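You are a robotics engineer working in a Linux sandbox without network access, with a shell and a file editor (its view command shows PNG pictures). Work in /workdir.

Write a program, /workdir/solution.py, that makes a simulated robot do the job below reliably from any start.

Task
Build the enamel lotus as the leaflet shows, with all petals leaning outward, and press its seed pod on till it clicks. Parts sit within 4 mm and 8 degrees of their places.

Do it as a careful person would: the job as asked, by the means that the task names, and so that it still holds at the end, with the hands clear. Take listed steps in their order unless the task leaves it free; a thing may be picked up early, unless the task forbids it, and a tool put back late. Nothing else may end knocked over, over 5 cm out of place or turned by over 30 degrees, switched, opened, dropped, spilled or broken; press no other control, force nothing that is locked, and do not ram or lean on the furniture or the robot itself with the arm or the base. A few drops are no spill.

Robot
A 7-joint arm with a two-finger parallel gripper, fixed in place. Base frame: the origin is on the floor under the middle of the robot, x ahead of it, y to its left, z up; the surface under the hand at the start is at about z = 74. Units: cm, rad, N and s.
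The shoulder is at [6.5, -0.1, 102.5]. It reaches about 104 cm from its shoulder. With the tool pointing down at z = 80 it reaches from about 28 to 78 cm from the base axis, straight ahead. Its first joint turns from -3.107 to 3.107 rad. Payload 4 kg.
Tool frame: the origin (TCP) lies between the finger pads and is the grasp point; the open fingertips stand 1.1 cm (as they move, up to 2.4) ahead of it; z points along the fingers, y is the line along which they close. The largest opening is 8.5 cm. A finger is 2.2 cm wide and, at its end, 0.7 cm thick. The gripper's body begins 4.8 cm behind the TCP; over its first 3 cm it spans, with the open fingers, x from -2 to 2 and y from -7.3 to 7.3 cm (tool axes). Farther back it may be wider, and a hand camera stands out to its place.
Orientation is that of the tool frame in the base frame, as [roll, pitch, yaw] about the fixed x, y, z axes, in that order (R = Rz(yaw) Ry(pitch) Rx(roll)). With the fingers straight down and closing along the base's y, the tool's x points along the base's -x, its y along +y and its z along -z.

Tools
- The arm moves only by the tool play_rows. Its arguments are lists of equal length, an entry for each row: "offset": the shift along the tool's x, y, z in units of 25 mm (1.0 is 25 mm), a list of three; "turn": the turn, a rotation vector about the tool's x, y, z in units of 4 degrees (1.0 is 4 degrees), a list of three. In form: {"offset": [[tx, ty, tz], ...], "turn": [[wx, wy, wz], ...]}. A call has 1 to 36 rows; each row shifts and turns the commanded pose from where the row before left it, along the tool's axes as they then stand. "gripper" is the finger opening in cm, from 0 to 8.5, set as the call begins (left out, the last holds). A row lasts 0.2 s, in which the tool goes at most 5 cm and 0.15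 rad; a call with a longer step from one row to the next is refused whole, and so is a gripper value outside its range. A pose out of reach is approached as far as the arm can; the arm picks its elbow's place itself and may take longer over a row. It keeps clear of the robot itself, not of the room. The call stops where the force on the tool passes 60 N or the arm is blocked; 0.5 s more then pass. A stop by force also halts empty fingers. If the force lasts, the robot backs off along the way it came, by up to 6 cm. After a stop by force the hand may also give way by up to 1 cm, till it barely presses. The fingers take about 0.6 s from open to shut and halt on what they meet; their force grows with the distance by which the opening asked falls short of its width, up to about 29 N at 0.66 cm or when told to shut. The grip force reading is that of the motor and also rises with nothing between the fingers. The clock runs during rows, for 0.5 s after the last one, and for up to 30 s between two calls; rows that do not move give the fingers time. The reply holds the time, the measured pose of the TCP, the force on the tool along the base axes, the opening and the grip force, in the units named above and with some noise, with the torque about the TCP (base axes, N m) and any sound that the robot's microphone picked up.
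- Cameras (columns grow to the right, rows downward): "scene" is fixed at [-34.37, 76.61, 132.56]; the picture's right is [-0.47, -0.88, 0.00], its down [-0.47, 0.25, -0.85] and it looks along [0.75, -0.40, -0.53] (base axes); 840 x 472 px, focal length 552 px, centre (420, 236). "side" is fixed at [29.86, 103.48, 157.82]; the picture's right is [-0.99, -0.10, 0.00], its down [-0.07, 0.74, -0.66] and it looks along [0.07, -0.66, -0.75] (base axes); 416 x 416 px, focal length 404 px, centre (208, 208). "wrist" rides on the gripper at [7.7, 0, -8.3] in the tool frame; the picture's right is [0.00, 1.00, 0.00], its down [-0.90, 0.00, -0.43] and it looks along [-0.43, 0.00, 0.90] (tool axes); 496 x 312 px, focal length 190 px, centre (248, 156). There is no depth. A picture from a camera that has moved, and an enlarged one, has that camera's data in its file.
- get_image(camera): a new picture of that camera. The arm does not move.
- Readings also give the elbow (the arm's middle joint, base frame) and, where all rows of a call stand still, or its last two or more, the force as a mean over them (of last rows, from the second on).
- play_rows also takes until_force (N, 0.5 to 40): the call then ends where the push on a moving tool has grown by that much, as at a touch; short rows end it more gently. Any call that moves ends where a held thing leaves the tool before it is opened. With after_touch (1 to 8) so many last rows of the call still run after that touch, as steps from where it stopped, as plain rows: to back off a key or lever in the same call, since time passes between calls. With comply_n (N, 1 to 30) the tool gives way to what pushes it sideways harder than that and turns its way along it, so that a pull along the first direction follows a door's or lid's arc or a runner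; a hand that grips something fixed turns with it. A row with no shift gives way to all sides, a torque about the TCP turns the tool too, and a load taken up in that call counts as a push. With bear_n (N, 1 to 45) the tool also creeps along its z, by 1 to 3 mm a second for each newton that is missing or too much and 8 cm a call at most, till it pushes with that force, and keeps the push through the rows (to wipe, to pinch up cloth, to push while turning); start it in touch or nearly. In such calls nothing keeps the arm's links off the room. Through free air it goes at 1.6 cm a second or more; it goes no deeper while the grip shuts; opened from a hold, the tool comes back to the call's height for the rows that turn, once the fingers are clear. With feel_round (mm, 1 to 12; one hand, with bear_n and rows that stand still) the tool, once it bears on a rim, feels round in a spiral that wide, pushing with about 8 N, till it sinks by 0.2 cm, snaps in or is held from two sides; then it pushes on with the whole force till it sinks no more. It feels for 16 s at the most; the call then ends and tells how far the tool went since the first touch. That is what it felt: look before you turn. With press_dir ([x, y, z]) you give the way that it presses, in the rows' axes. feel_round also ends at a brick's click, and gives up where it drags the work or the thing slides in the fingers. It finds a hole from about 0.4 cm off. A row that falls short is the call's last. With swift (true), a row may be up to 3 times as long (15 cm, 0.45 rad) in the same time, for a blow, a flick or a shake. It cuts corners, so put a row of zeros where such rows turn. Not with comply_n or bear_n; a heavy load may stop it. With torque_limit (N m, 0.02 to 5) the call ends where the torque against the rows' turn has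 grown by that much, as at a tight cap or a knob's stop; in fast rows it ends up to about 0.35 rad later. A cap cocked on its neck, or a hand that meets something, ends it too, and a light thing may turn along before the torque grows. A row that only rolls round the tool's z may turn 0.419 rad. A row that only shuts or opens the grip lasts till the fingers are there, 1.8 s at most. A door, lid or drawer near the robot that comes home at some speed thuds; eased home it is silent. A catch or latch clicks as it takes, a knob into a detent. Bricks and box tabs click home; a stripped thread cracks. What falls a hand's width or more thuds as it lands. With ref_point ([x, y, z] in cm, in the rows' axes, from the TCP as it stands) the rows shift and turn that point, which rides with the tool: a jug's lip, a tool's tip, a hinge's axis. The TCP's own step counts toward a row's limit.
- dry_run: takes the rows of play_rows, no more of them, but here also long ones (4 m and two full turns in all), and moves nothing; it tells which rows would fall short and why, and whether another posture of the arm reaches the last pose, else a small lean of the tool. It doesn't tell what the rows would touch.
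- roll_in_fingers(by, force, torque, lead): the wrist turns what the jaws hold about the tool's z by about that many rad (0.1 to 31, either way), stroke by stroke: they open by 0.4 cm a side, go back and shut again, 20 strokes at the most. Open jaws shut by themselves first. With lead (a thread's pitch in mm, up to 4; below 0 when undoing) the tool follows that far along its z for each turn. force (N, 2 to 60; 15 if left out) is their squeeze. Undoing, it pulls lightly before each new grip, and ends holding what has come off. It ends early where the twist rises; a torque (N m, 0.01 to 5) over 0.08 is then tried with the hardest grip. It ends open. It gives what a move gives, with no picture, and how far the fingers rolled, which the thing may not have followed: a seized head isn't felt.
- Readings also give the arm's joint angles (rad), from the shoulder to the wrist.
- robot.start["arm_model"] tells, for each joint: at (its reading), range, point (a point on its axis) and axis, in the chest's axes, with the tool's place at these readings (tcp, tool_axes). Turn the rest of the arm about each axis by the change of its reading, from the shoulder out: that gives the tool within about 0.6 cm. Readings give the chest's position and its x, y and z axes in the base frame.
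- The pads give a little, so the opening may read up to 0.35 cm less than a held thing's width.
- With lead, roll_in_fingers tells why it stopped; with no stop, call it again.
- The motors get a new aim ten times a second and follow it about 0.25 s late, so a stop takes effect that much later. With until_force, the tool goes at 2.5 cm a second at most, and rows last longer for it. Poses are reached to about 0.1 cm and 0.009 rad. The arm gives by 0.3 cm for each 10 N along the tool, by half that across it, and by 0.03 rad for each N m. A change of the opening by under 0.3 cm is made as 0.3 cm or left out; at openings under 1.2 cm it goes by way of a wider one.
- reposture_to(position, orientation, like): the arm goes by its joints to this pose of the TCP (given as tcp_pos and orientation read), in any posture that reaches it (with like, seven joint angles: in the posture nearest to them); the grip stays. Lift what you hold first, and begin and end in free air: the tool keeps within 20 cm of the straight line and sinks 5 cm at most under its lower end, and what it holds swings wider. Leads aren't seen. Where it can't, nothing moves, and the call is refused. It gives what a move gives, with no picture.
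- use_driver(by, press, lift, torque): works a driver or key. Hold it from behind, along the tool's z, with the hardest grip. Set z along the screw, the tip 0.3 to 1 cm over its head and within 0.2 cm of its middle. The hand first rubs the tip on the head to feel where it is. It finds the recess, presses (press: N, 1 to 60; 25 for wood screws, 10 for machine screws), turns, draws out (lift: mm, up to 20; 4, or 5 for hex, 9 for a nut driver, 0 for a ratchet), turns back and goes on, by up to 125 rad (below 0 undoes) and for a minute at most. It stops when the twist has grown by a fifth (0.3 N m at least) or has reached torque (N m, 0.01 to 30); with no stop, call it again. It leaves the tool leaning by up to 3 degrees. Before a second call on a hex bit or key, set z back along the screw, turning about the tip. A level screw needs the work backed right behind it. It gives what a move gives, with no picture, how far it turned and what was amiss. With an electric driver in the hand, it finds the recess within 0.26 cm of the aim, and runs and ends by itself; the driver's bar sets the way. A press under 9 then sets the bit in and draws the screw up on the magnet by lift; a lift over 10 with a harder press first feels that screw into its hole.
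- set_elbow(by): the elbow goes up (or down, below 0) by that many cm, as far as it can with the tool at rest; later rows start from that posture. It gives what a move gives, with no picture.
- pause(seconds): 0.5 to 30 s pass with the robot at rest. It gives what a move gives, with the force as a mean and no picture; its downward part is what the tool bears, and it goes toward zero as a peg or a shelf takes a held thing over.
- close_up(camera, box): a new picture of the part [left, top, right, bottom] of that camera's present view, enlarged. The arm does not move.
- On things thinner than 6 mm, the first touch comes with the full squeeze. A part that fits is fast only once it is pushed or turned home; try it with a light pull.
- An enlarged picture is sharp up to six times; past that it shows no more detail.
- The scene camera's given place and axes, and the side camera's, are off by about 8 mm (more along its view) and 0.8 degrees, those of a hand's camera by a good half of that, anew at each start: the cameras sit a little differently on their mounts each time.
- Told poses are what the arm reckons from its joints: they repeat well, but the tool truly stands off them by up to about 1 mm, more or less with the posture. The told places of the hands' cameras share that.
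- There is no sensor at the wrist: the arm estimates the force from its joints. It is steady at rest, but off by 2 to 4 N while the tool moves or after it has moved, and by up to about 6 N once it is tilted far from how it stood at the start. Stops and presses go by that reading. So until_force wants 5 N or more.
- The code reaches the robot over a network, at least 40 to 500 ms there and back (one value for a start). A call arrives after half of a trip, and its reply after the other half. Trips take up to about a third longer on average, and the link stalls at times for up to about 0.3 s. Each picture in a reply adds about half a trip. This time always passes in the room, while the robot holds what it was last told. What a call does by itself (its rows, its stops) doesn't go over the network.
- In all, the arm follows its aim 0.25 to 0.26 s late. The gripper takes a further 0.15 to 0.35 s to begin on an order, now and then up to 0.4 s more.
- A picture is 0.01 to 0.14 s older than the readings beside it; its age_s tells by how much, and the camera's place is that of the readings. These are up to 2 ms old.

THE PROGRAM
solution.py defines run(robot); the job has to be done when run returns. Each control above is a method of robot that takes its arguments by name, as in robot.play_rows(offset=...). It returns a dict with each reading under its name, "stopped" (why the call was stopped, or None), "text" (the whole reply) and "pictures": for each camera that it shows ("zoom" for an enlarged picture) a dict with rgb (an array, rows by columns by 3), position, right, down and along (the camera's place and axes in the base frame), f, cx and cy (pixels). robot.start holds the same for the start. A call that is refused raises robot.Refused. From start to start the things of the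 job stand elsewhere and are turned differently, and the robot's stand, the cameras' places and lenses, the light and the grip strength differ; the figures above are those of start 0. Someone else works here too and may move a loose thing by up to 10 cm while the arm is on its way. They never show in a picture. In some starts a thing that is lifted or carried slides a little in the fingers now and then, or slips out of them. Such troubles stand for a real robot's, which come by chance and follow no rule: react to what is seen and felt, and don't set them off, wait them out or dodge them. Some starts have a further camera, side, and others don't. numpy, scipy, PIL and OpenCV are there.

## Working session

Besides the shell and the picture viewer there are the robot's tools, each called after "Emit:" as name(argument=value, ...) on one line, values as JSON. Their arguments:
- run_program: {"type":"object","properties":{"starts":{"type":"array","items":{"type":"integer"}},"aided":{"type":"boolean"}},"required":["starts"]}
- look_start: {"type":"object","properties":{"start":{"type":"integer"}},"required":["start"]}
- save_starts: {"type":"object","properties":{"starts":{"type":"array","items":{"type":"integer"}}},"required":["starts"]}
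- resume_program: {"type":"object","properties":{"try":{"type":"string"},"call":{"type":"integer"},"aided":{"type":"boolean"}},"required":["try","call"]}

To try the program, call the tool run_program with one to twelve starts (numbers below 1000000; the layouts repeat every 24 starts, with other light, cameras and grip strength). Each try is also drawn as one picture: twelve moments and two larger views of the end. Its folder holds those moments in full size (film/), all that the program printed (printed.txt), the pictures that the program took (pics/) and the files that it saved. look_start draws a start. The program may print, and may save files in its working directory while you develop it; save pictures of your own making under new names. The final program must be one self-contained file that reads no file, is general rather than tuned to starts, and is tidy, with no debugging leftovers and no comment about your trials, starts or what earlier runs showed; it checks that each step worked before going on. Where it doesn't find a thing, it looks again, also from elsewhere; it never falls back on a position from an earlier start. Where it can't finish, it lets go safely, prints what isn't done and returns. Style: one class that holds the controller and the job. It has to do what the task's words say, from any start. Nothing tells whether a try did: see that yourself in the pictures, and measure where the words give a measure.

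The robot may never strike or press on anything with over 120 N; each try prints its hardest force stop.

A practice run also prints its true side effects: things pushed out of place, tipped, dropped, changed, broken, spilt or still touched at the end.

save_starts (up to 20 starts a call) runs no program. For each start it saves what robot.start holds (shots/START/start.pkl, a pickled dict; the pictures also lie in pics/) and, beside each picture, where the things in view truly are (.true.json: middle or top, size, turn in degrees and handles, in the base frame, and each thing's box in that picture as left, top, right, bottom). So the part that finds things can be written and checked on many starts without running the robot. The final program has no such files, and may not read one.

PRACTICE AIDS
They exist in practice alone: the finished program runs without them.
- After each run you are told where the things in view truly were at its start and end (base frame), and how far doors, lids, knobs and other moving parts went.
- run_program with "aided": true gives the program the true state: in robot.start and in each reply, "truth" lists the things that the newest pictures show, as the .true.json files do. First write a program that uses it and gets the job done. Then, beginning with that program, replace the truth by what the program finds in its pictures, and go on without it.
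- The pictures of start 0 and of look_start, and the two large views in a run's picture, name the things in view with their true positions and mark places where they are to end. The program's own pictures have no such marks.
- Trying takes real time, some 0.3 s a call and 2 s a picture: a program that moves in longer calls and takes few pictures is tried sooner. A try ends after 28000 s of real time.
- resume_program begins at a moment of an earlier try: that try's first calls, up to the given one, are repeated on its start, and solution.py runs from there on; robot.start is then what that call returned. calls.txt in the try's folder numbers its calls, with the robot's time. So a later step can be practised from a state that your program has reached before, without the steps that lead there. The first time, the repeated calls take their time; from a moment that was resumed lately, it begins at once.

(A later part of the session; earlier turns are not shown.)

```bash
cd /workdir; cat dev/p1.py dev/p2.py
```

```text
"""Builds the enamel lotus: five large petals, five small petals, then the seed pod.

All lengths are in cm. Poses are 4 x 4 matrices in the base frame unless said otherwise.
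"""
from functools import lru_cache
from itertools import product
from types import SimpleNamespace as Record

import cv2
import numpy as np
from scipy.interpolate import CubicSpline
from scipy.ndimage import gaussian_filter1d
from scipy.optimize import least_squares
from scipy.spatial import cKDTree
from scipy.spatial.transform import Rotation

rad = np.radians
UP = np.array([0.0, 0.0, 1.0])


# ---------------------------------------------------------------- geometry

def unit(v):
    v = np.asarray(v, float)
    return v / np.maximum(np.linalg.norm(v, axis=-1, keepdims=True), 1e-12)


def rot(vector):
    return cv2.Rodrigues(np.asarray(vector, float))[0]


def rot_vector(R):
    return Rotation.from_matrix(R).as_rotvec()


def pose(R=np.eye(3), p=(0, 0, 0)):
    T = np.eye(4)
    T[:3, :3], T[:3, 3] = R, p
    return T


def flat_pose(p, yaw):
    return pose(rot([0, 0, yaw]), p)


def inverse(T):
    return pose(T[:3, :3].T, -T[:3, :3].T @ T[:3, 3])


def apply(T, points):
    return np.asarray(points) @ T[:3, :3].T + T[:3, 3]


def shifted(T, by):
    return pose(T[:3, :3], T[:3, 3] + by)


def angle_between(a, b):
    return float(np.arccos(np.clip(unit(a) @ unit(b), -1, 1)))


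def turn_between(A, B):
    return float(np.linalg.norm(rot_vector(A[:3, :3].T @ B[:3, :3])))


def heading(v):
    return float(np.arctan2(v[1], v[0]))


def level(angle):
    return np.array([np.cos(angle), np.sin(angle), 0.0])


def grid(*axes):
    return np.stack(np.meshgrid(*axes, indexing="ij"), -1).reshape(-1, len(axes))


def box_points(low, high, step):
    return grid(*[np.linspace(a, b, int(np.ceil((b - a) / step)) + 1) for a, b in zip(low, high)])


# ---------------------------------------------------------------- the parts

# A petal's frame sits under its collar, z up the tab, x the way the blade leans. Its rim, middle
# zone and yellow heart are each given along the blade: (from, to, half widths, heights).
PETAL_SHAPES = {
    "large": dict(lean=46.4, borders=[
        (0.550, 6.917,
         [0.701, 1.211, 1.661, 2.049, 2.360, 2.568, 2.654, 2.599, 2.407, 2.078, 1.640, 1.085, 0.325],
         [-0.030, -0.055, -0.005, 0.090, 0.199, 0.291, 0.341, 0.338, 0.277, 0.182, 0.091, 0.041, 0.068]),
        (1.285, 5.070,
         [0.805, 1.043, 1.232, 1.333, 1.330, 1.216, 0.989, 0.644, 0.151],
         [-0.071, -0.075, -0.091, -0.116, -0.147, -0.180, -0.212, -0.240, -0.260]),
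        (0.600, 2.826,
         [0.470, 0.539, 0.660, 0.707, 0.641, 0.472, 0.189],
         [0.049, -0.023, -0.091, -0.155, -0.215, -0.272, -0.324]),
    ]),
    "small": dict(lean=22.7, borders=[
        (0.550, 6.585,
         [0.617, 0.967, 1.326, 1.632, 1.873, 2.041, 2.107, 2.066, 1.916, 1.653, 1.308, 0.876, 0.275],
         [-0.006, -0.066, -0.058, -0.005, 0.069, 0.140, 0.190, 0.215, 0.215, 0.204, 0.206, 0.242, 0.335]),
        (1.220, 4.866,
         [0.653, 0.845, 0.994, 1.073, 1.075, 0.985, 0.800, 0.523, 0.108],
         [-0.029, -0.047, -0.065, -0.079, -0.090, -0.095, -0.092, -0.081, -0.059]),
        (0.600, 2.682,
         [0.363, 0.401, 0.516, 0.561, 0.508, 0.385, 0.171],
         [0.071, 0.010, -0.046, -0.096, -0.140, -0.179, -0.212]),
    ]),
}
# The pod's frame sits under its ferrule, z toward the seeds. Its profile lists (z, radius).
POD_PROFILE = np.array([(0, 0), (0, 1.1), (1.28, 1.08), (2.65, 1.585), (4.26, 1.585), (4.42, 1.53),
                        (4.56, 1.2), (4.56, 0)])
# The tab and the collar, as rectangles (half x, half y, z) from below.
TAB_RINGS = ((0.13, 0.38, -1.42), (0.25, 0.5, -1.19), (0.25, 0.5, 0.0))
COLLAR_RINGS = ((0.39, 0.67, 0.02), (0.39, 0.67, 0.39))
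RIM_RADIUS, RIM_FOOT, BLADE_THICKNESS = 0.132, 0.88, 0.2
TAB_LENGTH = 1.4
TAB_END = -TAB_LENGTH * UP
TABLE_HEIGHT = 74.0
NAMES = {"large": "large petal", "small": "small petal", "pod": "seed pod"}
WANTED = {"large": 5, "small": 5, "pod": 1}
PLATE_HEIGHT, PLATE_RADIUS, PEG_HEIGHT = 7.8, 5.71, 1.3
SLOT_RING = {"large": (4.6, 0.0), "small": (2.7, rad(36))}
FELT_HEIGHT, RACK_HEIGHT, BOARD_HALF = 0.9, 2.5, 12.0
RACKS = [((-10.5, -9.65), (10.5, -7.35)), ((-10.5, 0.35), (2.0, 2.65))]
RACK_SLOTS = [(-8.6, -8.5), (0.0, -8.5), (8.6, -8.5), (-8.6, 1.5), (0.0, 1.5)]


def petal_model(lean, borders):
    """The painted borders of a petal, the points of its body and the place to hold it."""
    s, c = np.sin(rad(lean)), np.cos(rad(lean))
    blade = pose(np.array([[s, 0, -c], [0, 1, 0], [c, 0, s]]), [0.025, 0, 0.35])
    curves = []
    for (first, last, widths, heights), count in zip(borders, (44, 26, 14)):
        u = np.linspace(first, last, count)
        spline = CubicSpline(np.linspace(first, last, len(widths)), np.c_[widths, heights])
        curves.append(np.c_[u, spline(u)])

    def terms(p):
        u, v = p[:, 0], p[:, 1] ** 2
        return np.c_[u ** 0, u, u ** 2, u ** 3, v, v * u, v * u ** 2]

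    known = np.vstack(curves)
    surface = np.linalg.lstsq(terms(known), known[:, 2], rcond=None)[0]
    rows = []
    for zone, curve in enumerate(curves):
        for side in (1, -1):
            p = curve * [1, side, 1]
            along = unit(np.gradient(p, axis=0))
            slope = [(terms(p + d) - terms(p)) @ surface / 0.01 for d in 0.01 * np.eye(3)[:2]]
            out = side * unit(np.cross(np.c_[-slope[0], -slope[1], np.ones(len(p))], along))
            rows.append((p, along, out, side * np.cross(along, out), np.full(len(p), zone)))
    p, along, out, face, zone = (np.concatenate(column) for column in zip(*rows))
    rim = curves[0]
    inside = grid(np.arange(0.2, rim[-1, 0], 0.35), np.arange(-2.8, 2.81, 0.35), [0.0])
    inside = inside[np.abs(inside[:, 1]) < np.interp(inside[:, 0], rim[:, 0], rim[:, 1]) - 0.15]
    inside[:, 2] = terms(inside) @ surface - 0.08
    stem = np.vstack([box_points((-0.15, -0.4, -1.3), (0.15, 0.4, 0), 0.4),
                      box_points((-0.3, -0.58, 0.1), (0.3, 0.58, 0.32), 0.4)])
    widest = rim[rim[:, 1].argmax()]
    R = blade[:3, :3]
    return Record(
        points=apply(blade, p), along=along @ R.T, out=out @ R.T, face=face @ R.T, zone=zone,
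        body=np.vstack([apply(blade, p[zone == 0][::2]), apply(blade, inside), stem]),
        waist=apply(blade, widest * [1, 0, 1]), width=2 * widest[1], blade=blade,
        heart=apply(blade, [1.75, 0, -0.15]), middle=apply(blade, [3.4, 0, -0.25]))


def pod_model():
    rings = [(z, np.interp(z, *POD_PROFILE[1:-1].T)) for z in np.linspace(0, POD_PROFILE[-1, 0], 12)]
    body = [r * level(a) + z * UP for z, r in rings + [(4.56, 0.6)] for a in rad(np.arange(0, 360, 18))]
    return Record(body=np.array(body), waist=3.45 * UP, width=2 * POD_PROFILE[:, 1].max(), middle=2.6 * UP)


PETALS = {kind: petal_model(**shape) for kind, shape in PETAL_SHAPES.items()}
MODELS = {**PETALS, "pod": pod_model()}


def slot_poses(kind):
    """Where petals of this kind sit, in the frame of the stand's plate."""
    radius, first = SLOT_RING[kind]
    return [flat_pose(radius * level(a), a) for a in first + rad(72) * np.arange(5)]


# Where each part comes to rest on the plate, in the leaflet's order. A petal leans out by its slot's play.
SEATS = {(kind, k): slot @ pose(rot([0, 0.055, 0]), [0.06, 0, 0.02])
         for kind in PETALS for k, slot in enumerate(slot_poses(kind))}
SEATS["pod", 0] = pose()


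# ---------------------------------------------------------------- the hand and the arm

WRIST_BACK, UPPER_ARM, FOREARM = 30.95, 42.08, 31.43
WIDE_OPEN, BACK_OFF = 8.5, 6.0
SHOULDER_TURN = 2.0  # Farther round, the upper arm comes to the robot's own mast.

# The wrist camera's nominal place in the tool frame.
WRIST_CAMERA = pose(rot([0, -0.4444, 0]) @ rot([0, 0, np.pi / 2]), [7.668, 0, -8.29])


def fingertip(opening):
    """How far the fingertips stand ahead of the TCP."""
    return np.sqrt(5.75 ** 2 - (opening / 2 - 0.57) ** 2) - 3.3


@lru_cache(maxsize=None)
def hand_boxes(opening, shut):
    """Boxes round the hand, in the tool frame, as it closes from `opening` to `shut`.

    The two pads come first, then the rest of the fingers and the palm, then what lies behind.
    """
    inner, outer = shut / 2, opening / 2
    tip, back = fingertip(shut), fingertip(opening)
    boxes = []

    def box(x, y, z):
        low, high = np.sort([x, y, z], axis=1).T
        boxes.append((pose(p=(low + high) / 2), (high - low) / 2))

    def link(a, b, half_width):
        along = unit([0, *np.subtract(b, a)])
        frame = pose(np.c_[[1, 0, 0], np.cross(along, [1, 0, 0]), along], [0, *np.add(a, b) / 2])
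        boxes.append((frame, np.array([half_width, 0.65, np.linalg.norm(np.subtract(b, a)) / 2 + 0.5])))

    for s in (1, -1):
        box((-1.1, 1.1), (s * inner, s * (outer + 0.72)), (back - 3.75, tip))
    for s in (1, -1):
        box((-0.8, 0.8), (s * (outer + 0.6), s * (outer + 1.35)), (back - 3.75, tip - 0.65))
    for s in (1, -1):
        box((-1.45, 1.45), (s * (inner + 0.1), s * (outer + 1.6)), (back - 5.3, tip - 3.6))
    for s in (1, -1):
        link((s * (outer + 2.7), back - 5.0), (s * (5.8 + 0.1 * opening), -6.6 - 0.28 * opening), 1.5)
        link((s * (outer + 0.8), back - 4.6), (s * 1.3, -7.7), 1.95)
    box((-1.9, 1.9), (-4.3, 4.3), (-10.5, -5.0))
    box((-3.9, 3.9), (-3.9, 3.9), (-17, -10.3))
    box((-4.6, 4.6), (-4.6, 4.6), (-26, -17))
    box((-5, 5), (-5, 5), (-36, -26))
    box((-5.5, -3), (-1.8, 1.8), (-12.4, -8.5))
    box((3.5, 10.4), (-1.6, 1.6), (-13, -8.3))
    box((3, 8.2), (-4.6, 4.6), (-17.2, -13.8))
    frames, halves = (np.array(column) for column in zip(*boxes))
    corners = np.vstack([apply(f, grid(*[(-1, 1)] * 3) * h) for f, h in boxes])
    return Record(axes=frames[:, :3, :3], centres=frames[:, None, :3, 3], halves=halves[:, None], corners=corners)


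@lru_cache(maxsize=None)
def finger_boxes(opening, shut):
    """The same for the fingers' ends alone."""
    hand = hand_boxes(opening, shut)
    return Record(axes=hand.axes[:6], centres=hand.centres[:6], halves=hand.halves[:6], corners=hand.corners[:48])


def box_distances(hand, points):
    """Distance of each point (tool frame) from each of the hand's boxes; below 0 inside."""
    beyond = np.abs((points - hand.centres) @ hand.axes) - hand.halves
    return np.linalg.norm(np.maximum(beyond, 0), axis=2) + np.minimum(beyond.max(2), 0)


def behind_fingers(hand, eye, points):
    """Which points (tool frame) the fingers or the palm hide from the eye."""
    axes, centres, halves = hand.axes[:11], hand.centres[:11], hand.halves[:11]
    start, way = (eye - centres) @ axes, (points - eye) @ axes + 1e-9
    first, second = (-halves - start) / way, (halves - start) / way
    enter, leave = np.minimum(first, second).max(2), np.maximum(first, second).min(2)
    return ((enter < leave) & (enter < 0.98) & (leave > 0)).any(0)


def tool_pose(reading):
    return pose(Rotation.from_euler("xyz", reading["orientation"]).as_matrix(), reading["tcp_pos"])


def arm_chain(start):
    model = start["arm_model"]
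    chest = pose(np.array(start["chest axes"]).T, start["chest position"])
    tool = pose(Rotation.from_matrix(np.array(model["tool_axes"]).T).as_matrix(), model["tcp"])
    points = apply(chest, model["point"])
    limits = np.array(model["range"])
    limits[0] = limits[0].clip(-SHOULDER_TURN, SHOULDER_TURN)
    return Record(at=np.array(model["at"]), limits=limits, points=points, tool=chest @ tool,
                  axes=unit(model["axis"]) @ chest[:3, :3].T, shoulder=np.r_[points[0, :2], points[1, 2]])


def forward(chain, q):
    """The tool's pose, and the joints' points and axes, at these joint angles."""
    R, shift, points, axes = np.eye(3), np.zeros(3), [], []
    for point, axis, angle in zip(chain.points, chain.axes, q - chain.at):
        points.append(R @ point + shift)
        axes.append(R @ axis)
        R = R @ rot(axis * angle)
        shift = points[-1] - R @ point
    return pose(R, shift) @ chain.tool, np.array(points), np.array(axes)


def solve_arm(chain, T, q, margin=0.06):
    """Joint angles near `q` that reach the pose, or None."""
    low, high = chain.limits.T + [[margin], [-margin]]
    q = np.clip(q, low, high)
    for _ in range(40):
        reached, points, axes = forward(chain, q)
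        error = np.r_[T[:3, 3] - reached[:3, 3], 30 * rot_vector(T[:3, :3] @ reached[:3, :3].T)]
        if np.linalg.norm(error) < 0.05:
            return q
        J = np.vstack([np.cross(axes, reached[:3, 3] - points).T, 30 * axes.T])
        for _ in range(2):
            step = J.T @ np.linalg.solve(J @ J.T + 2 * np.eye(6), error)
            J[:, ((q <= low) & (step < 0)) | ((q >= high) & (step > 0))] = 0
        q = np.clip(q + step * min(1, 0.3 / np.abs(step).max()), low, high)
    return None


def plain_posture(chain, T):
    """Rough joint angles for a pose with the elbow on top, or None where it is out of reach."""
    wrist = T[:3, 3] - WRIST_BACK * T[:3, 2] - chain.shoulder
    out, distance = np.hypot(*wrist[:2]), np.linalg.norm(wrist)
    if out < 20 or not 28 < distance < 72:
        return None
    elbow = np.arccos((distance ** 2 - UPPER_ARM ** 2 - FOREARM ** 2) / (2 * UPPER_ARM * FOREARM))
    lean = np.arctan2(out, wrist[2]) - np.arctan2(FOREARM * np.sin(elbow), UPPER_ARM + FOREARM * np.cos(elbow))
    R = (rot([0, 0, heading(wrist)]) @ rot([0, lean + elbow, 0])).T @ T[:3, :3]
    bend = np.arccos(np.clip(R[2, 2], -1, 1))
    if bend > 1.85:
        return None
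    side = 1 if R[0, 2] > -0.25 * abs(R[1, 2]) else -1
    twist = -heading(side * R[:, 2]) * min(1, bend / 0.7)
    R = (rot([0, 0, -twist]) @ rot([0, side * bend, 0])).T @ R
    return np.array([heading(wrist), lean, 0, elbow, twist, side * bend, -heading(-R[:, 0])])


def posture_along(chain, path):
    """Joint angles at the first pose of a path from which the arm can follow all of it, or None."""
    q = plain_posture(chain, path[-1])
    for T in path[::-1]:
        q = None if q is None else solve_arm(chain, T, q, margin=0.22)
    return None if q is None or abs(q[2]) > 0.9 else q


def looking_pose(target, distance, side, slant, spin, above=0.28):
    """The tool's pose that puts the camera `distance` from the target.

    The camera stands toward the heading `side`, `slant` off the vertical. The picture's down points
    toward the heading `spin`, and the target shows `above` (rad) over its middle, clear of the fingers.
    """
    along = -np.sin(slant) * level(side) - np.cos(slant) * UP
    right = unit(np.cross(level(spin), along))
    camera = pose(np.c_[right, np.cross(along, right), along] @ rot([-above, 0, 0]), target - distance * along)
    return camera @ inverse(WRIST_CAMERA)
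```

```bash
cd /workdir; cat dev/p3.py dev/p6.py
```

```text
# ---------------------------------------------------------------- pictures

def make_view(picture, mount=np.eye(4), hand=None):
    """A picture with its camera's pose; `mount` corrects the told place."""
    axes = Rotation.from_matrix(np.array([picture[k] for k in ("right", "down", "along")]).T).as_matrix()
    told = pose(axes, picture["position"])
    return Record(rgb=np.asarray(picture["rgb"], np.float32), f=picture["f"], hand=hand,
                  centre=np.array([picture["cx"], picture["cy"]]) - 0.5, told=told, camera=told @ mount,
                  tool=told @ inverse(WRIST_CAMERA))


def remounted(view, mount):
    return Record(**{**vars(view), "camera": view.told @ mount, "hand": None})


def from_tool(view):
    """The same view with its camera's pose given in the tool frame."""
    return Record(**{**vars(view), "camera": inverse(view.tool) @ view.camera, "tool": np.eye(4)})


def project(view, points):
    local = apply(inverse(view.camera), points)
    return local[..., :2] / np.maximum(local[..., 2:], 0.5) * view.f + view.centre


def on_level(view, pixel, height):
    """The point at this height that shows at this pixel."""
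    ray = view.camera[:3, :3] @ np.r_[(pixel - view.centre) / view.f, 1]
    return view.camera[:3, 3] + ray * (height - view.camera[2, 3]) / min(ray[2], -1e-3)


def in_frame(view, points):
    pixels = project(view, points)
    ahead = (points - view.camera[:3, 3]) @ view.camera[:3, 2] > 2
    return ahead & (pixels > 2).all(-1) & (pixels < np.array(view.rgb.shape[1::-1]) - 3).all(-1)


def in_sight(view, points, others=()):
    """Which points are in the picture and hidden neither by the hand nor by the points `others`."""
    eye = view.camera[:3, 3]
    seen = in_frame(view, points)
    if view.hand:
        back = inverse(view.tool)
        seen[seen] = ~behind_fingers(view.hand, apply(back, eye), apply(back, points[seen]))
    if len(others) and seen.any():
        distance = np.linalg.norm(points[seen] - eye, axis=1)
        near = cKDTree(unit(others - eye)).query(unit(points[seen] - eye), 8,
                                                 distance_upper_bound=0.27 / distance.mean())[1]
        seen[seen] = np.r_[np.linalg.norm(others - eye, axis=1), np.inf][near].min(1) > distance - 0.35
    return seen


def sample(view, image, points):
    """An image's values where the points (rows by columns by 3) show; 0 outside the picture."""
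    spots = np.where(in_frame(view, points)[..., None], project(view, points), -9).astype(np.float32)
    return cv2.remap(image.astype(np.float32), spots[..., 0], spots[..., 1], cv2.INTER_LINEAR)


def level_cells(centre, half, step):
    """A square grid of points on the level of `centre`."""
    steps = np.arange(-round(half / step), round(half / step) + 1) * step
    return grid(steps, steps, [0.0]).reshape(len(steps), len(steps), 3) + centre


def is_green(rgb):
    return (rgb[..., 1] > 1.22 * rgb[..., 0] + 4) & (rgb[..., 1] > 1.12 * rgb[..., 2] + 4)


def green_discs(views, centre, half):
    """Places on the level of `centre` where the views show a green disc like the plate, best first."""
    cells = level_cells(centre, half, 0.5)
    radius = np.linalg.norm(level_cells(np.zeros(3), PLATE_RADIUS + 2.5, 0.5), axis=2)
    inside, outside = radius < PLATE_RADIUS, (radius > PLATE_RADIUS + 0.8) & (radius < PLATE_RADIUS + 2.5)
    kernel = inside / inside.sum() - outside / outside.sum()
    score = sum(cv2.filter2D(sample(view, is_green(view.rgb), cells), -1, kernel) for view in views)
    found = []
    while len(found) < 3 and score.max() > 0.2:
        found.append(cells[np.unravel_index(score.argmax(), score.shape)])
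        score[np.linalg.norm(cells - found[-1], axis=2) < 10] = 0
    return found


def match_slots(view, centre):
    """The plate's pose, near `centre`, that best puts its slots on dark spots."""
    scale = view.f / np.linalg.norm(centre - view.camera[:3, 3])
    bright = view.rgb[..., 1]
    dark = cv2.GaussianBlur(bright, (0, 0), 0.6 * scale) - cv2.GaussianBlur(bright, (0, 0), 0.2 * scale)
    slots = np.array([T[:3, 3] for kind in PETALS for T in slot_poses(kind)])
    places = level_cells(centre, 2.4, 0.2).reshape(-1, 1, 3)
    best = []
    for yaw in rad(np.arange(0, 72, 2.0)):
        score = np.minimum(sample(view, dark, places + slots @ rot([0, 0, yaw]).T), 25).sum(1)
        best.append((score.max(), flat_pose(places[score.argmax(), 0], yaw)))
    return max(best, key=lambda pair: pair[0])[1]


# ---------------------------------------------------------------- fitting outlines to pictures
#
# An outline is a function of the eye's place (in the part's frame) that gives the visible edge
# points, their directions along and out, and the colour change expected on the way out
# (zeros where any change will do).

ZONE_COLOURS = np.array([[0, 1, -1], [-1, 1, 0], [0.5, -1, 0.5]])
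POD_COLOURS = np.array([-0.5, -0.3, 1.0])
BRIGHTER = np.full(3, 0.5)
COARSE = (0.8, 0.6, 0.5, 0.4, 0.3, 0.2, 0.15)
FINE = (0.3, 0.2, 0.15, 0.1, 0.08, 0.08)
CLOSE = (0.35, 0.3, 0.25, 0.2, 0.15, 0.12, 0.1, 0.1, 0.08, 0.08)
ANYHOW = (1, 1, 1, 1, 1, 1)
UPRIGHT = (0, 0, 1, 1, 1, 1)
ON_TABLE = (0, 0, 1, 1, 1, 0)
SLIDING = (0, 0, 0, 1, 1, 1)


def petal_outline(kind):
    m = PETALS[kind]

    def outline(eye):
        sight = unit(eye - m.points)
        facing = (sight * m.face).sum(1)
        side = np.sign(np.median(facing))
        face = side * m.face
        swing = np.maximum(RIM_FOOT, np.arctan2((sight * m.out).sum(1), side * facing))[:, None]
        on_rim = RIM_RADIUS * (np.sin(swing) * face - np.cos(swing) * m.out)
        points = m.points + np.where(m.zone[:, None] == 0, on_rim, (side < 0) * BLADE_THICKNESS * face)
        seen = side * facing > 0.3
        return points[seen], m.along[seen], m.out[seen], ZONE_COLOURS[m.zone[seen]]
    return outline


def stem_edges():
    """Points along the edges of a petal's tab and collar, their ways, and the normals of the faces that meet there."""
    rows = []
    for rings in (TAB_RINGS, COLLAR_RINGS):
        corners = np.array([[(x, y, z), (-x, y, z), (-x, -y, z), (x, -y, z)] for x, y, z in rings])
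        sides = unit(np.cross(np.roll(corners, -1, axis=1)[:-1] - corners[:-1], np.diff(corners, axis=0)))
        faces = np.concatenate([[[-UP] * 4], sides, [[UP] * 4]])
        edges = [(corners[j, k], corners[j, (k + 1) % 4], faces[j, k], faces[j + 1, k])
                 for j in range(len(rings) - (rings is TAB_RINGS)) for k in range(4)]
        edges += [(corners[j, k], corners[j + 1, k], sides[j, k - 1], sides[j, k])
                  for j in range(len(sides)) for k in range(4)]
        for a, b, first, second in edges:
            length = np.linalg.norm(b - a)
            rows += [(a + t * unit(b - a), unit(b - a), first, second)
                     for t in np.arange(0.1, length - 0.09, 0.04 if rings is TAB_RINGS else 0.1)]
    return [np.array(column) for column in zip(*rows)]


def stem_outline(kind):
    """A petal's outline together with the silhouette of its tab and collar, whose colours are unknown."""
    m, blade_outline = PETALS[kind], petal_outline(kind)
    points, along, first, second = stem_edges()
    rim = apply(inverse(m.blade), m.points[(m.zone == 0) & (m.points[:, 1] > 0)])

    def outline(eye):
        sight = unit(eye - points)
        seen = (sight * first).sum(1) * (sight * second).sum(1) < 0
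        rays = points[seen] + np.arange(0.1, 7, 0.1)[:, None, None] * sight[seen]
        u, v, w = np.moveaxis(apply(inverse(m.blade), rays), 2, 0)
        hidden = (u > 0.15) & (np.abs(w) < 0.25) & (np.abs(v) < np.interp(u, rim[:, 0], rim[:, 1], right=0) + 0.2)
        hidden |= (points[seen, 2] < -0.01) & (np.abs(rays - 0.2 * UP) < [0.48, 0.75, 0.27]).all(2)
        seen[seen] = ~hidden.any(0)
        stem = points[seen], along[seen], unit(first + second)[seen], np.zeros((seen.sum(), 3))
        return [np.vstack(pair) for pair in zip(blade_outline(eye), stem)]
    return outline


def pod_outline(eye):
    z, r = POD_PROFILE.T
    dz, dr = unit(np.diff(POD_PROFILE, axis=0)).T
    rows = []
    for face in (1, 2, 3):
        cosine = (r[face] + dr[face] / dz[face] * (eye[2] - z[face])) / max(np.hypot(*eye[:2]), 1e-6)
        for side in (1, -1) if abs(cosine) < 0.97 else ():
            radial = level(heading(eye) + side * np.arccos(cosine))
            ends = [r[k] * radial + z[k] * UP for k in (face, face + 1)]
            rows += [(p, unit(ends[1] - ends[0]), dz[face] * radial - dr[face] * UP, POD_COLOURS)
                     for p in np.linspace(*ends, 10)[1:-1]]
    radial = np.array([level(angle) for angle in heading(eye) + rad(np.arange(5, 360, 10))])
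    for ring in range(1, len(z) - 1):
        points = r[ring] * radial + z[ring] * UP
        normals = [dz[face] * radial - dr[face] * UP for face in (ring - 1, ring)]
        below, above = ((normal * unit(eye - points)).sum(1) for normal in normals)
        out = unit(np.abs(above)[:, None] * normals[0] + np.abs(below)[:, None] * normals[1])
        for k in np.flatnonzero(np.minimum(below, above) > 0.3 if ring == 2 else below * above < 0):
            edge = (UP, ZONE_COLOURS[0]) if ring == 2 else (out[k], POD_COLOURS)
            rows.append((points[k], [-radial[k, 1], radial[k, 0], 0], *edge))
    columns = [np.array(column) for column in zip(*rows)]
    rays = columns[0] + np.arange(0.4, 5, 0.3)[:, None, None] * unit(eye - columns[0])
    hidden = np.hypot(rays[..., 0], rays[..., 1]) < np.interp(rays[..., 2], z[1:-1], r[1:-1], 0, 0) - 0.04
    return [column[~hidden.any(0)] for column in columns]


def slot_edges(slots):
    rows = []
    for slot in slots:
        for axis, half, spread in ((0, 0.265, np.linspace(-0.38, 0.38, 5)), (1, 0.52, (-0.13, 0, 0.13))):
            for sign in (1, -1):
                out, along = sign * slot[:3, axis], slot[:3, 1 - axis]
                rows += [(slot[:3, 3] + half * out + t * along, along, out, BRIGHTER) for t in spread]
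    return rows


def fixed_outline(rows):
    columns = [np.array(column) for column in zip(*rows)]
    return lambda eye: columns


OUTLINES = {"large": petal_outline("large"), "small": petal_outline("small"), "pod": pod_outline}
STEM_OUTLINES = {kind: stem_outline(kind) for kind in PETALS}
SLOT_OUTLINE = fixed_outline(slot_edges([np.eye(4)]))
STAND_OUTLINE = fixed_outline(slot_edges(slot_poses("large") + slot_poses("small")))


def plate_outline(filled):
    """The plate's free slots, and its rim where the wall under it doesn't show."""
    slots = slot_edges([T for kind in PETALS for k, T in enumerate(slot_poses(kind)) if (kind, k) not in filled])

    def outline(eye):
        rim = [(PLATE_RADIUS * level(a), level(a + np.pi / 2), level(a), np.array([1.0, -1.0, 0.0]))
               for a in rad(np.arange(0, 360, 4)) if level(a) @ eye < PLATE_RADIUS + 1]
        return [np.array(column) for column in zip(*slots, *rim)]
    return outline


def find_edges(view, T, outline, reach, others=()):
    """Searches across each outline point, `reach` cm either way, for its colour change."""
    points, along, out, colours = outline(apply(inverse(T), view.camera[:3, 3]))
    world = apply(T, points)
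    seen = in_sight(view, world, others)
    if seen.sum() < 8:
        return None
    points, world, along, out, colours = (a[seen] for a in (points, world, along, out, colours))
    pixels = project(view, world)
    normals = unit((project(view, world + 0.01 * along @ T[:3, :3].T) - pixels)[:, ::-1] * [1, -1])
    normals *= np.sign(((project(view, world + 0.01 * out @ T[:3, :3].T) - pixels) * normals).sum(1))[:, None]
    scale = view.f / ((world - view.camera[:3, 3]) @ view.camera[:3, 2]).mean()
    span = max(2.0, reach * scale)
    step = max(0.5, span / 16)
    steps = np.arange(-np.ceil(span / step) - 4, np.ceil(span / step) + 5) * step
    spots = (pixels[:, None] + normals[:, None] * steps[:, None]).astype(np.float32)
    samples = cv2.remap(view.rgb, spots[..., 0], spots[..., 1], cv2.INTER_LINEAR, borderMode=cv2.BORDER_REPLICATE)
    change = gaussian_filter1d(samples, 1.8, axis=1, order=1)[:, 4:-4]
    change = np.where(colours.any(1)[:, None], (change * colours[:, None]).sum(2), 1.5 * np.linalg.norm(change, axis=2))
    steps = steps[4:-4]
    best = (change * (1 - 0.4 * (steps / span) ** 2)).argmax(1).clip(1, len(steps) - 2)
    before, peak, after = (change[np.arange(len(best)), best + k] for k in (-1, 0, 1))
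    found = (peak > max(1.2, 0.2 * np.percentile(peak, 70))) & (peak > 0.97 * np.maximum(before, after))
    miss = steps[best] + step * np.clip(0.5 * (before - after) / np.minimum(before - 2 * peak + after, -1e-6), -1, 1)
    return Record(points=points, world=world, normals=normals, miss=miss, found=found, scale=scale,
                  pixels=pixels + normals * miss[:, None])


def fit_outline(views, T, outline, reaches, free=ANYHOW, others=()):
    """Moves a pose till its outline lies on the edges in the views.

    `free` marks the turns about and the shifts along the base axes that may change. Returns the
    pose and the share of the outline in sight that agrees with the pictures.
    """
    free = np.array(free, bool)
    share = 0.0
    for reach in reaches:
        edges = [(view, find_edges(view, T, outline, reach, others)) for view in views]
        edges = [(view, e) for view, e in edges if e]
        if sum(e.found.sum() for _, e in edges) < 12:
            return T, 0.0
        pivot = np.vstack([e.world for _, e in edges]).mean(0)
        slopes, misses, limits = [], [], []
        for view, e in edges:
            local = apply(inverse(view.camera), e.world)
            pull = np.c_[e.normals, -(e.normals * local[:, :2]).sum(1) / local[:, 2]] * view.f / local[:, 2:]
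            pull = pull @ view.camera[:3, :3].T / e.scale
            slopes.append(np.c_[np.cross(e.world - pivot, pull), pull][e.found][:, free])
            misses.append(e.miss[e.found] / e.scale)
            limits.append(np.full(e.found.sum(), max(0.04, 0.9 / e.scale)))
        slopes, misses, limits = np.vstack(slopes), np.concatenate(misses), np.concatenate(limits)
        damping = np.diag(np.array([8, 8, 8, 0.6, 0.6, 0.6])[free] * reach ** 2)
        move = np.zeros(free.sum())
        for width in (1.0, 0.5, 0.3, 0.2):
            weights = 1 / (1 + ((misses - slopes @ move) / (width * reach)) ** 2) ** 2
            move = np.linalg.solve(slopes.T * weights @ slopes + damping, slopes.T * weights @ misses)
        share = (np.abs(misses - slopes @ move) < limits).sum() / sum(len(e.found) for _, e in edges)
        twist = np.zeros(6)
        twist[free] = move
        R = rot(twist[:3])
        T = pose(R, pivot + twist[3:] - R @ pivot) @ T
    return T, float(share)


def fingers_outline(opening):
    """The pads' rounded ends as the wrist camera sees them, in the tool frame, with the jaws wide open."""
    X, Y, Z = np.eye(3)
    rows = []
    for s in (1, -1):
        for t in np.linspace(0, 1, 8):
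            rows.append(([1.1, s * (opening / 2 + 0.2 + 0.4 * t), 0.65], Y, Z, np.array([1, 0.3, -0.8])))
            rows.append(([1.3 * t - 0.7, s * opening / 2, 1.0], X, -s * Y, BRIGHTER))
    return fixed_outline(rows)


def solve_mount(sightings, opening):
    """The correction of the wrist camera's mount, and the plate's pose, from (view, plate) pairs.

    The slots have to agree from view to view, and the fingertips have to show where they are.
    """
    first = sightings[0][1]
    slots, fingers = [], []
    for view, plate in sightings:
        plate = plate @ flat_pose((0, 0, 0), rad(72) * round(heading(plate[:3, :3].T @ first[:3, 0]) / rad(72)))
        slots.append((view, find_edges(view, plate, STAND_OUTLINE, 0.1)))

    def unpack(x):
        return pose(rot(x[:3]), x[3:6]), flat_pose(first[:3, 3] + x[6:9], heading(first[:, 0]) + x[9])

    def misses(x):
        mount, plate = unpack(x)
        rows = [x[:3] * 8, x[3:6] * 0.1]
        for view, e, T in [(view, e, plate) for view, e in slots] + [(view, e, view.tool) for view, e in fingers]:
            pixels = project(remounted(view, mount), apply(T, e.points))
            rows.append(((pixels - e.pixels) * e.normals).sum(1)[e.found] / e.scale)
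        return np.concatenate(rows)

    x = np.zeros(10)
    for reach in (0.4, 0.15, None):
        result = least_squares(misses, x, loss="soft_l1", f_scale=0.04)
        x = result.x
        if reach:
            views = [remounted(view, unpack(x)[0]) for view, _ in sightings]
            fingers = [(view, find_edges(view, view.tool, fingers_outline(opening), reach)) for view in views]
            fingers = [(view, e) for view, e in fingers if e]
    return (*unpack(x), float(np.median(np.abs(result.fun))))


# ---------------------------------------------------------------- planning holds and places

REST_PITCH = {"large": rad(51.5), "small": rad(71), "pod": rad(78)}
# Ways to let a part go on the table: pitch and roll from its rest (degrees), and the gap under it.
RELEASES = ((0, 0, 0.05), (0, 0, 0.7), (0, 25, 0.3), (0, -25, 0.3), (30, 0, 0.1), (-25, 0, 0.1),
            (60, 0, 0.1), (-45, 0, 0.1), (0, 60, 0.3), (0, -60, 0.3), (80, 0, 0.1))
BODY_RADIUS, PAD_HALF, JAW_GAP, RELEASE_GAP = 0.1, 1.1, 0.9, 0.5
DRAG_LENGTH, LEAST_EASE, PATIENCE = 3.5, -0.5, 40
DETOUR = {"stand": 0.0, "rack": 0.45, "end": 0.45, "table": 0.9}


def outline_points(low, high, z):
    points = box_points((*low, z), (*high, z), 0.3)
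    return points[(np.isclose(points[:, :2], low) | np.isclose(points[:, :2], high)).any(1)]


BOARD_POINTS = np.vstack([outline_points((-BOARD_HALF,) * 2, (BOARD_HALF,) * 2, FELT_HEIGHT - BODY_RADIUS)]
                         + [outline_points(low, high, RACK_HEIGHT - BODY_RADIUS) for low, high in RACKS])
STAND_POINTS = np.array([5.9 * level(a) - z * UP for a in rad(np.arange(0, 360, 6)) for z in np.arange(0.1, 7.5)]
                        + [0.3 * level(a) + z * UP for a in rad(np.arange(0, 360, 60)) for z in (0.4, 0.8, 1.2)])


def laid_down(kind):
    """Poses over the origin in which a part may be let go, each with a cost.

    From all but the last, which is a petal's rest on its face, it comes to lie face up.
    """
    m, rest = MODELS[kind], REST_PITCH[kind]
    ways = [(pitch, roll, drop, 0.2 * drop + 0.01 * (abs(pitch) + abs(roll))) for pitch, roll, drop in RELEASES
            if kind != "pod" or (roll == 0 and abs(pitch) <= 30)]
    found = []
    for pitch, roll, drop, cost in ways + [(175, 0, 0.1, 2.2)] * (kind in PETALS):
        R = rot([rad(roll), 0, 0]) @ rot([0, rest + rad(pitch), 0])
        lowest = (m.body @ R.T)[:, 2].min() - BODY_RADIUS * (kind != "pod")
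        found.append((pose(R, -R @ m.middle * [1, 1, 0] + (drop - lowest) * UP), cost))
    return found


def by_collar(opening):
    return opening < 2.2


@lru_cache(maxsize=None)
def holds(kind):
    """The ways to hold a part, with the fingertips level with the two places that they are to press."""
    m = MODELS[kind]
    if kind == "pod":
        families = [(m.waist, m.width, UP, range(0, 121, 10), range(-180, 180, 10), (0,), 0.0),
                    (m.waist - 0.6 * UP, m.width, UP, range(130, 181, 10), range(-180, 180, 10), (0,), 0.0)]
    else:
        flat = round(np.degrees(REST_PITCH[kind]), -1)
        families = [(m.waist, m.width, m.blade[:3, 0], range(-180, 180, 10), (0, 7, -7, 15, -15, 25, -25), (0, 0.45, -0.45, 0.75), 0.0),
                    (0.2 * UP, 1.36, m.blade[:3, 0], flat + np.arange(-180, 180, 15), (0, 12, -12, 25, -25), (0.8, -0.8), 0.25)]
    found = []
    for centre, width, axis, pitches, rolls, offsets, cost in families:
        for pitch, roll, offset in grid(rad(pitches), rad(rolls), offsets):
            R = rot(axis * roll) @ rot([0, np.pi - pitch, 0])
            across = R[:, 1] if kind == "pod" else np.array([0.0, 1.0, 0.0])
            contacts = (np.outer([0.5, -0.5], width * across) @ R) + [offset, 0, 0]
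            found.append(Record(R=R, tips=centre - offset * R[:, 0], contacts=contacts, width=width, pitch=pitch,
                                cost=cost + (0 if kind == "pod" else 0.6 * abs(roll)),
                                wings=m.body[np.abs(m.body[:, 1]) > width / 2 + 0.2]))
    return found


def firmness(contacts, depth):
    """How well the pads cover the places that they press, with the fingertips `depth` beyond them."""
    inside = min((depth - contacts[:, 2]).min(), (PAD_HALF + 0.2 - np.abs(contacts[:, 0])).min())
    return min(inside, 0.5 + 0.5 * (inside - 0.5), 0.75)
```

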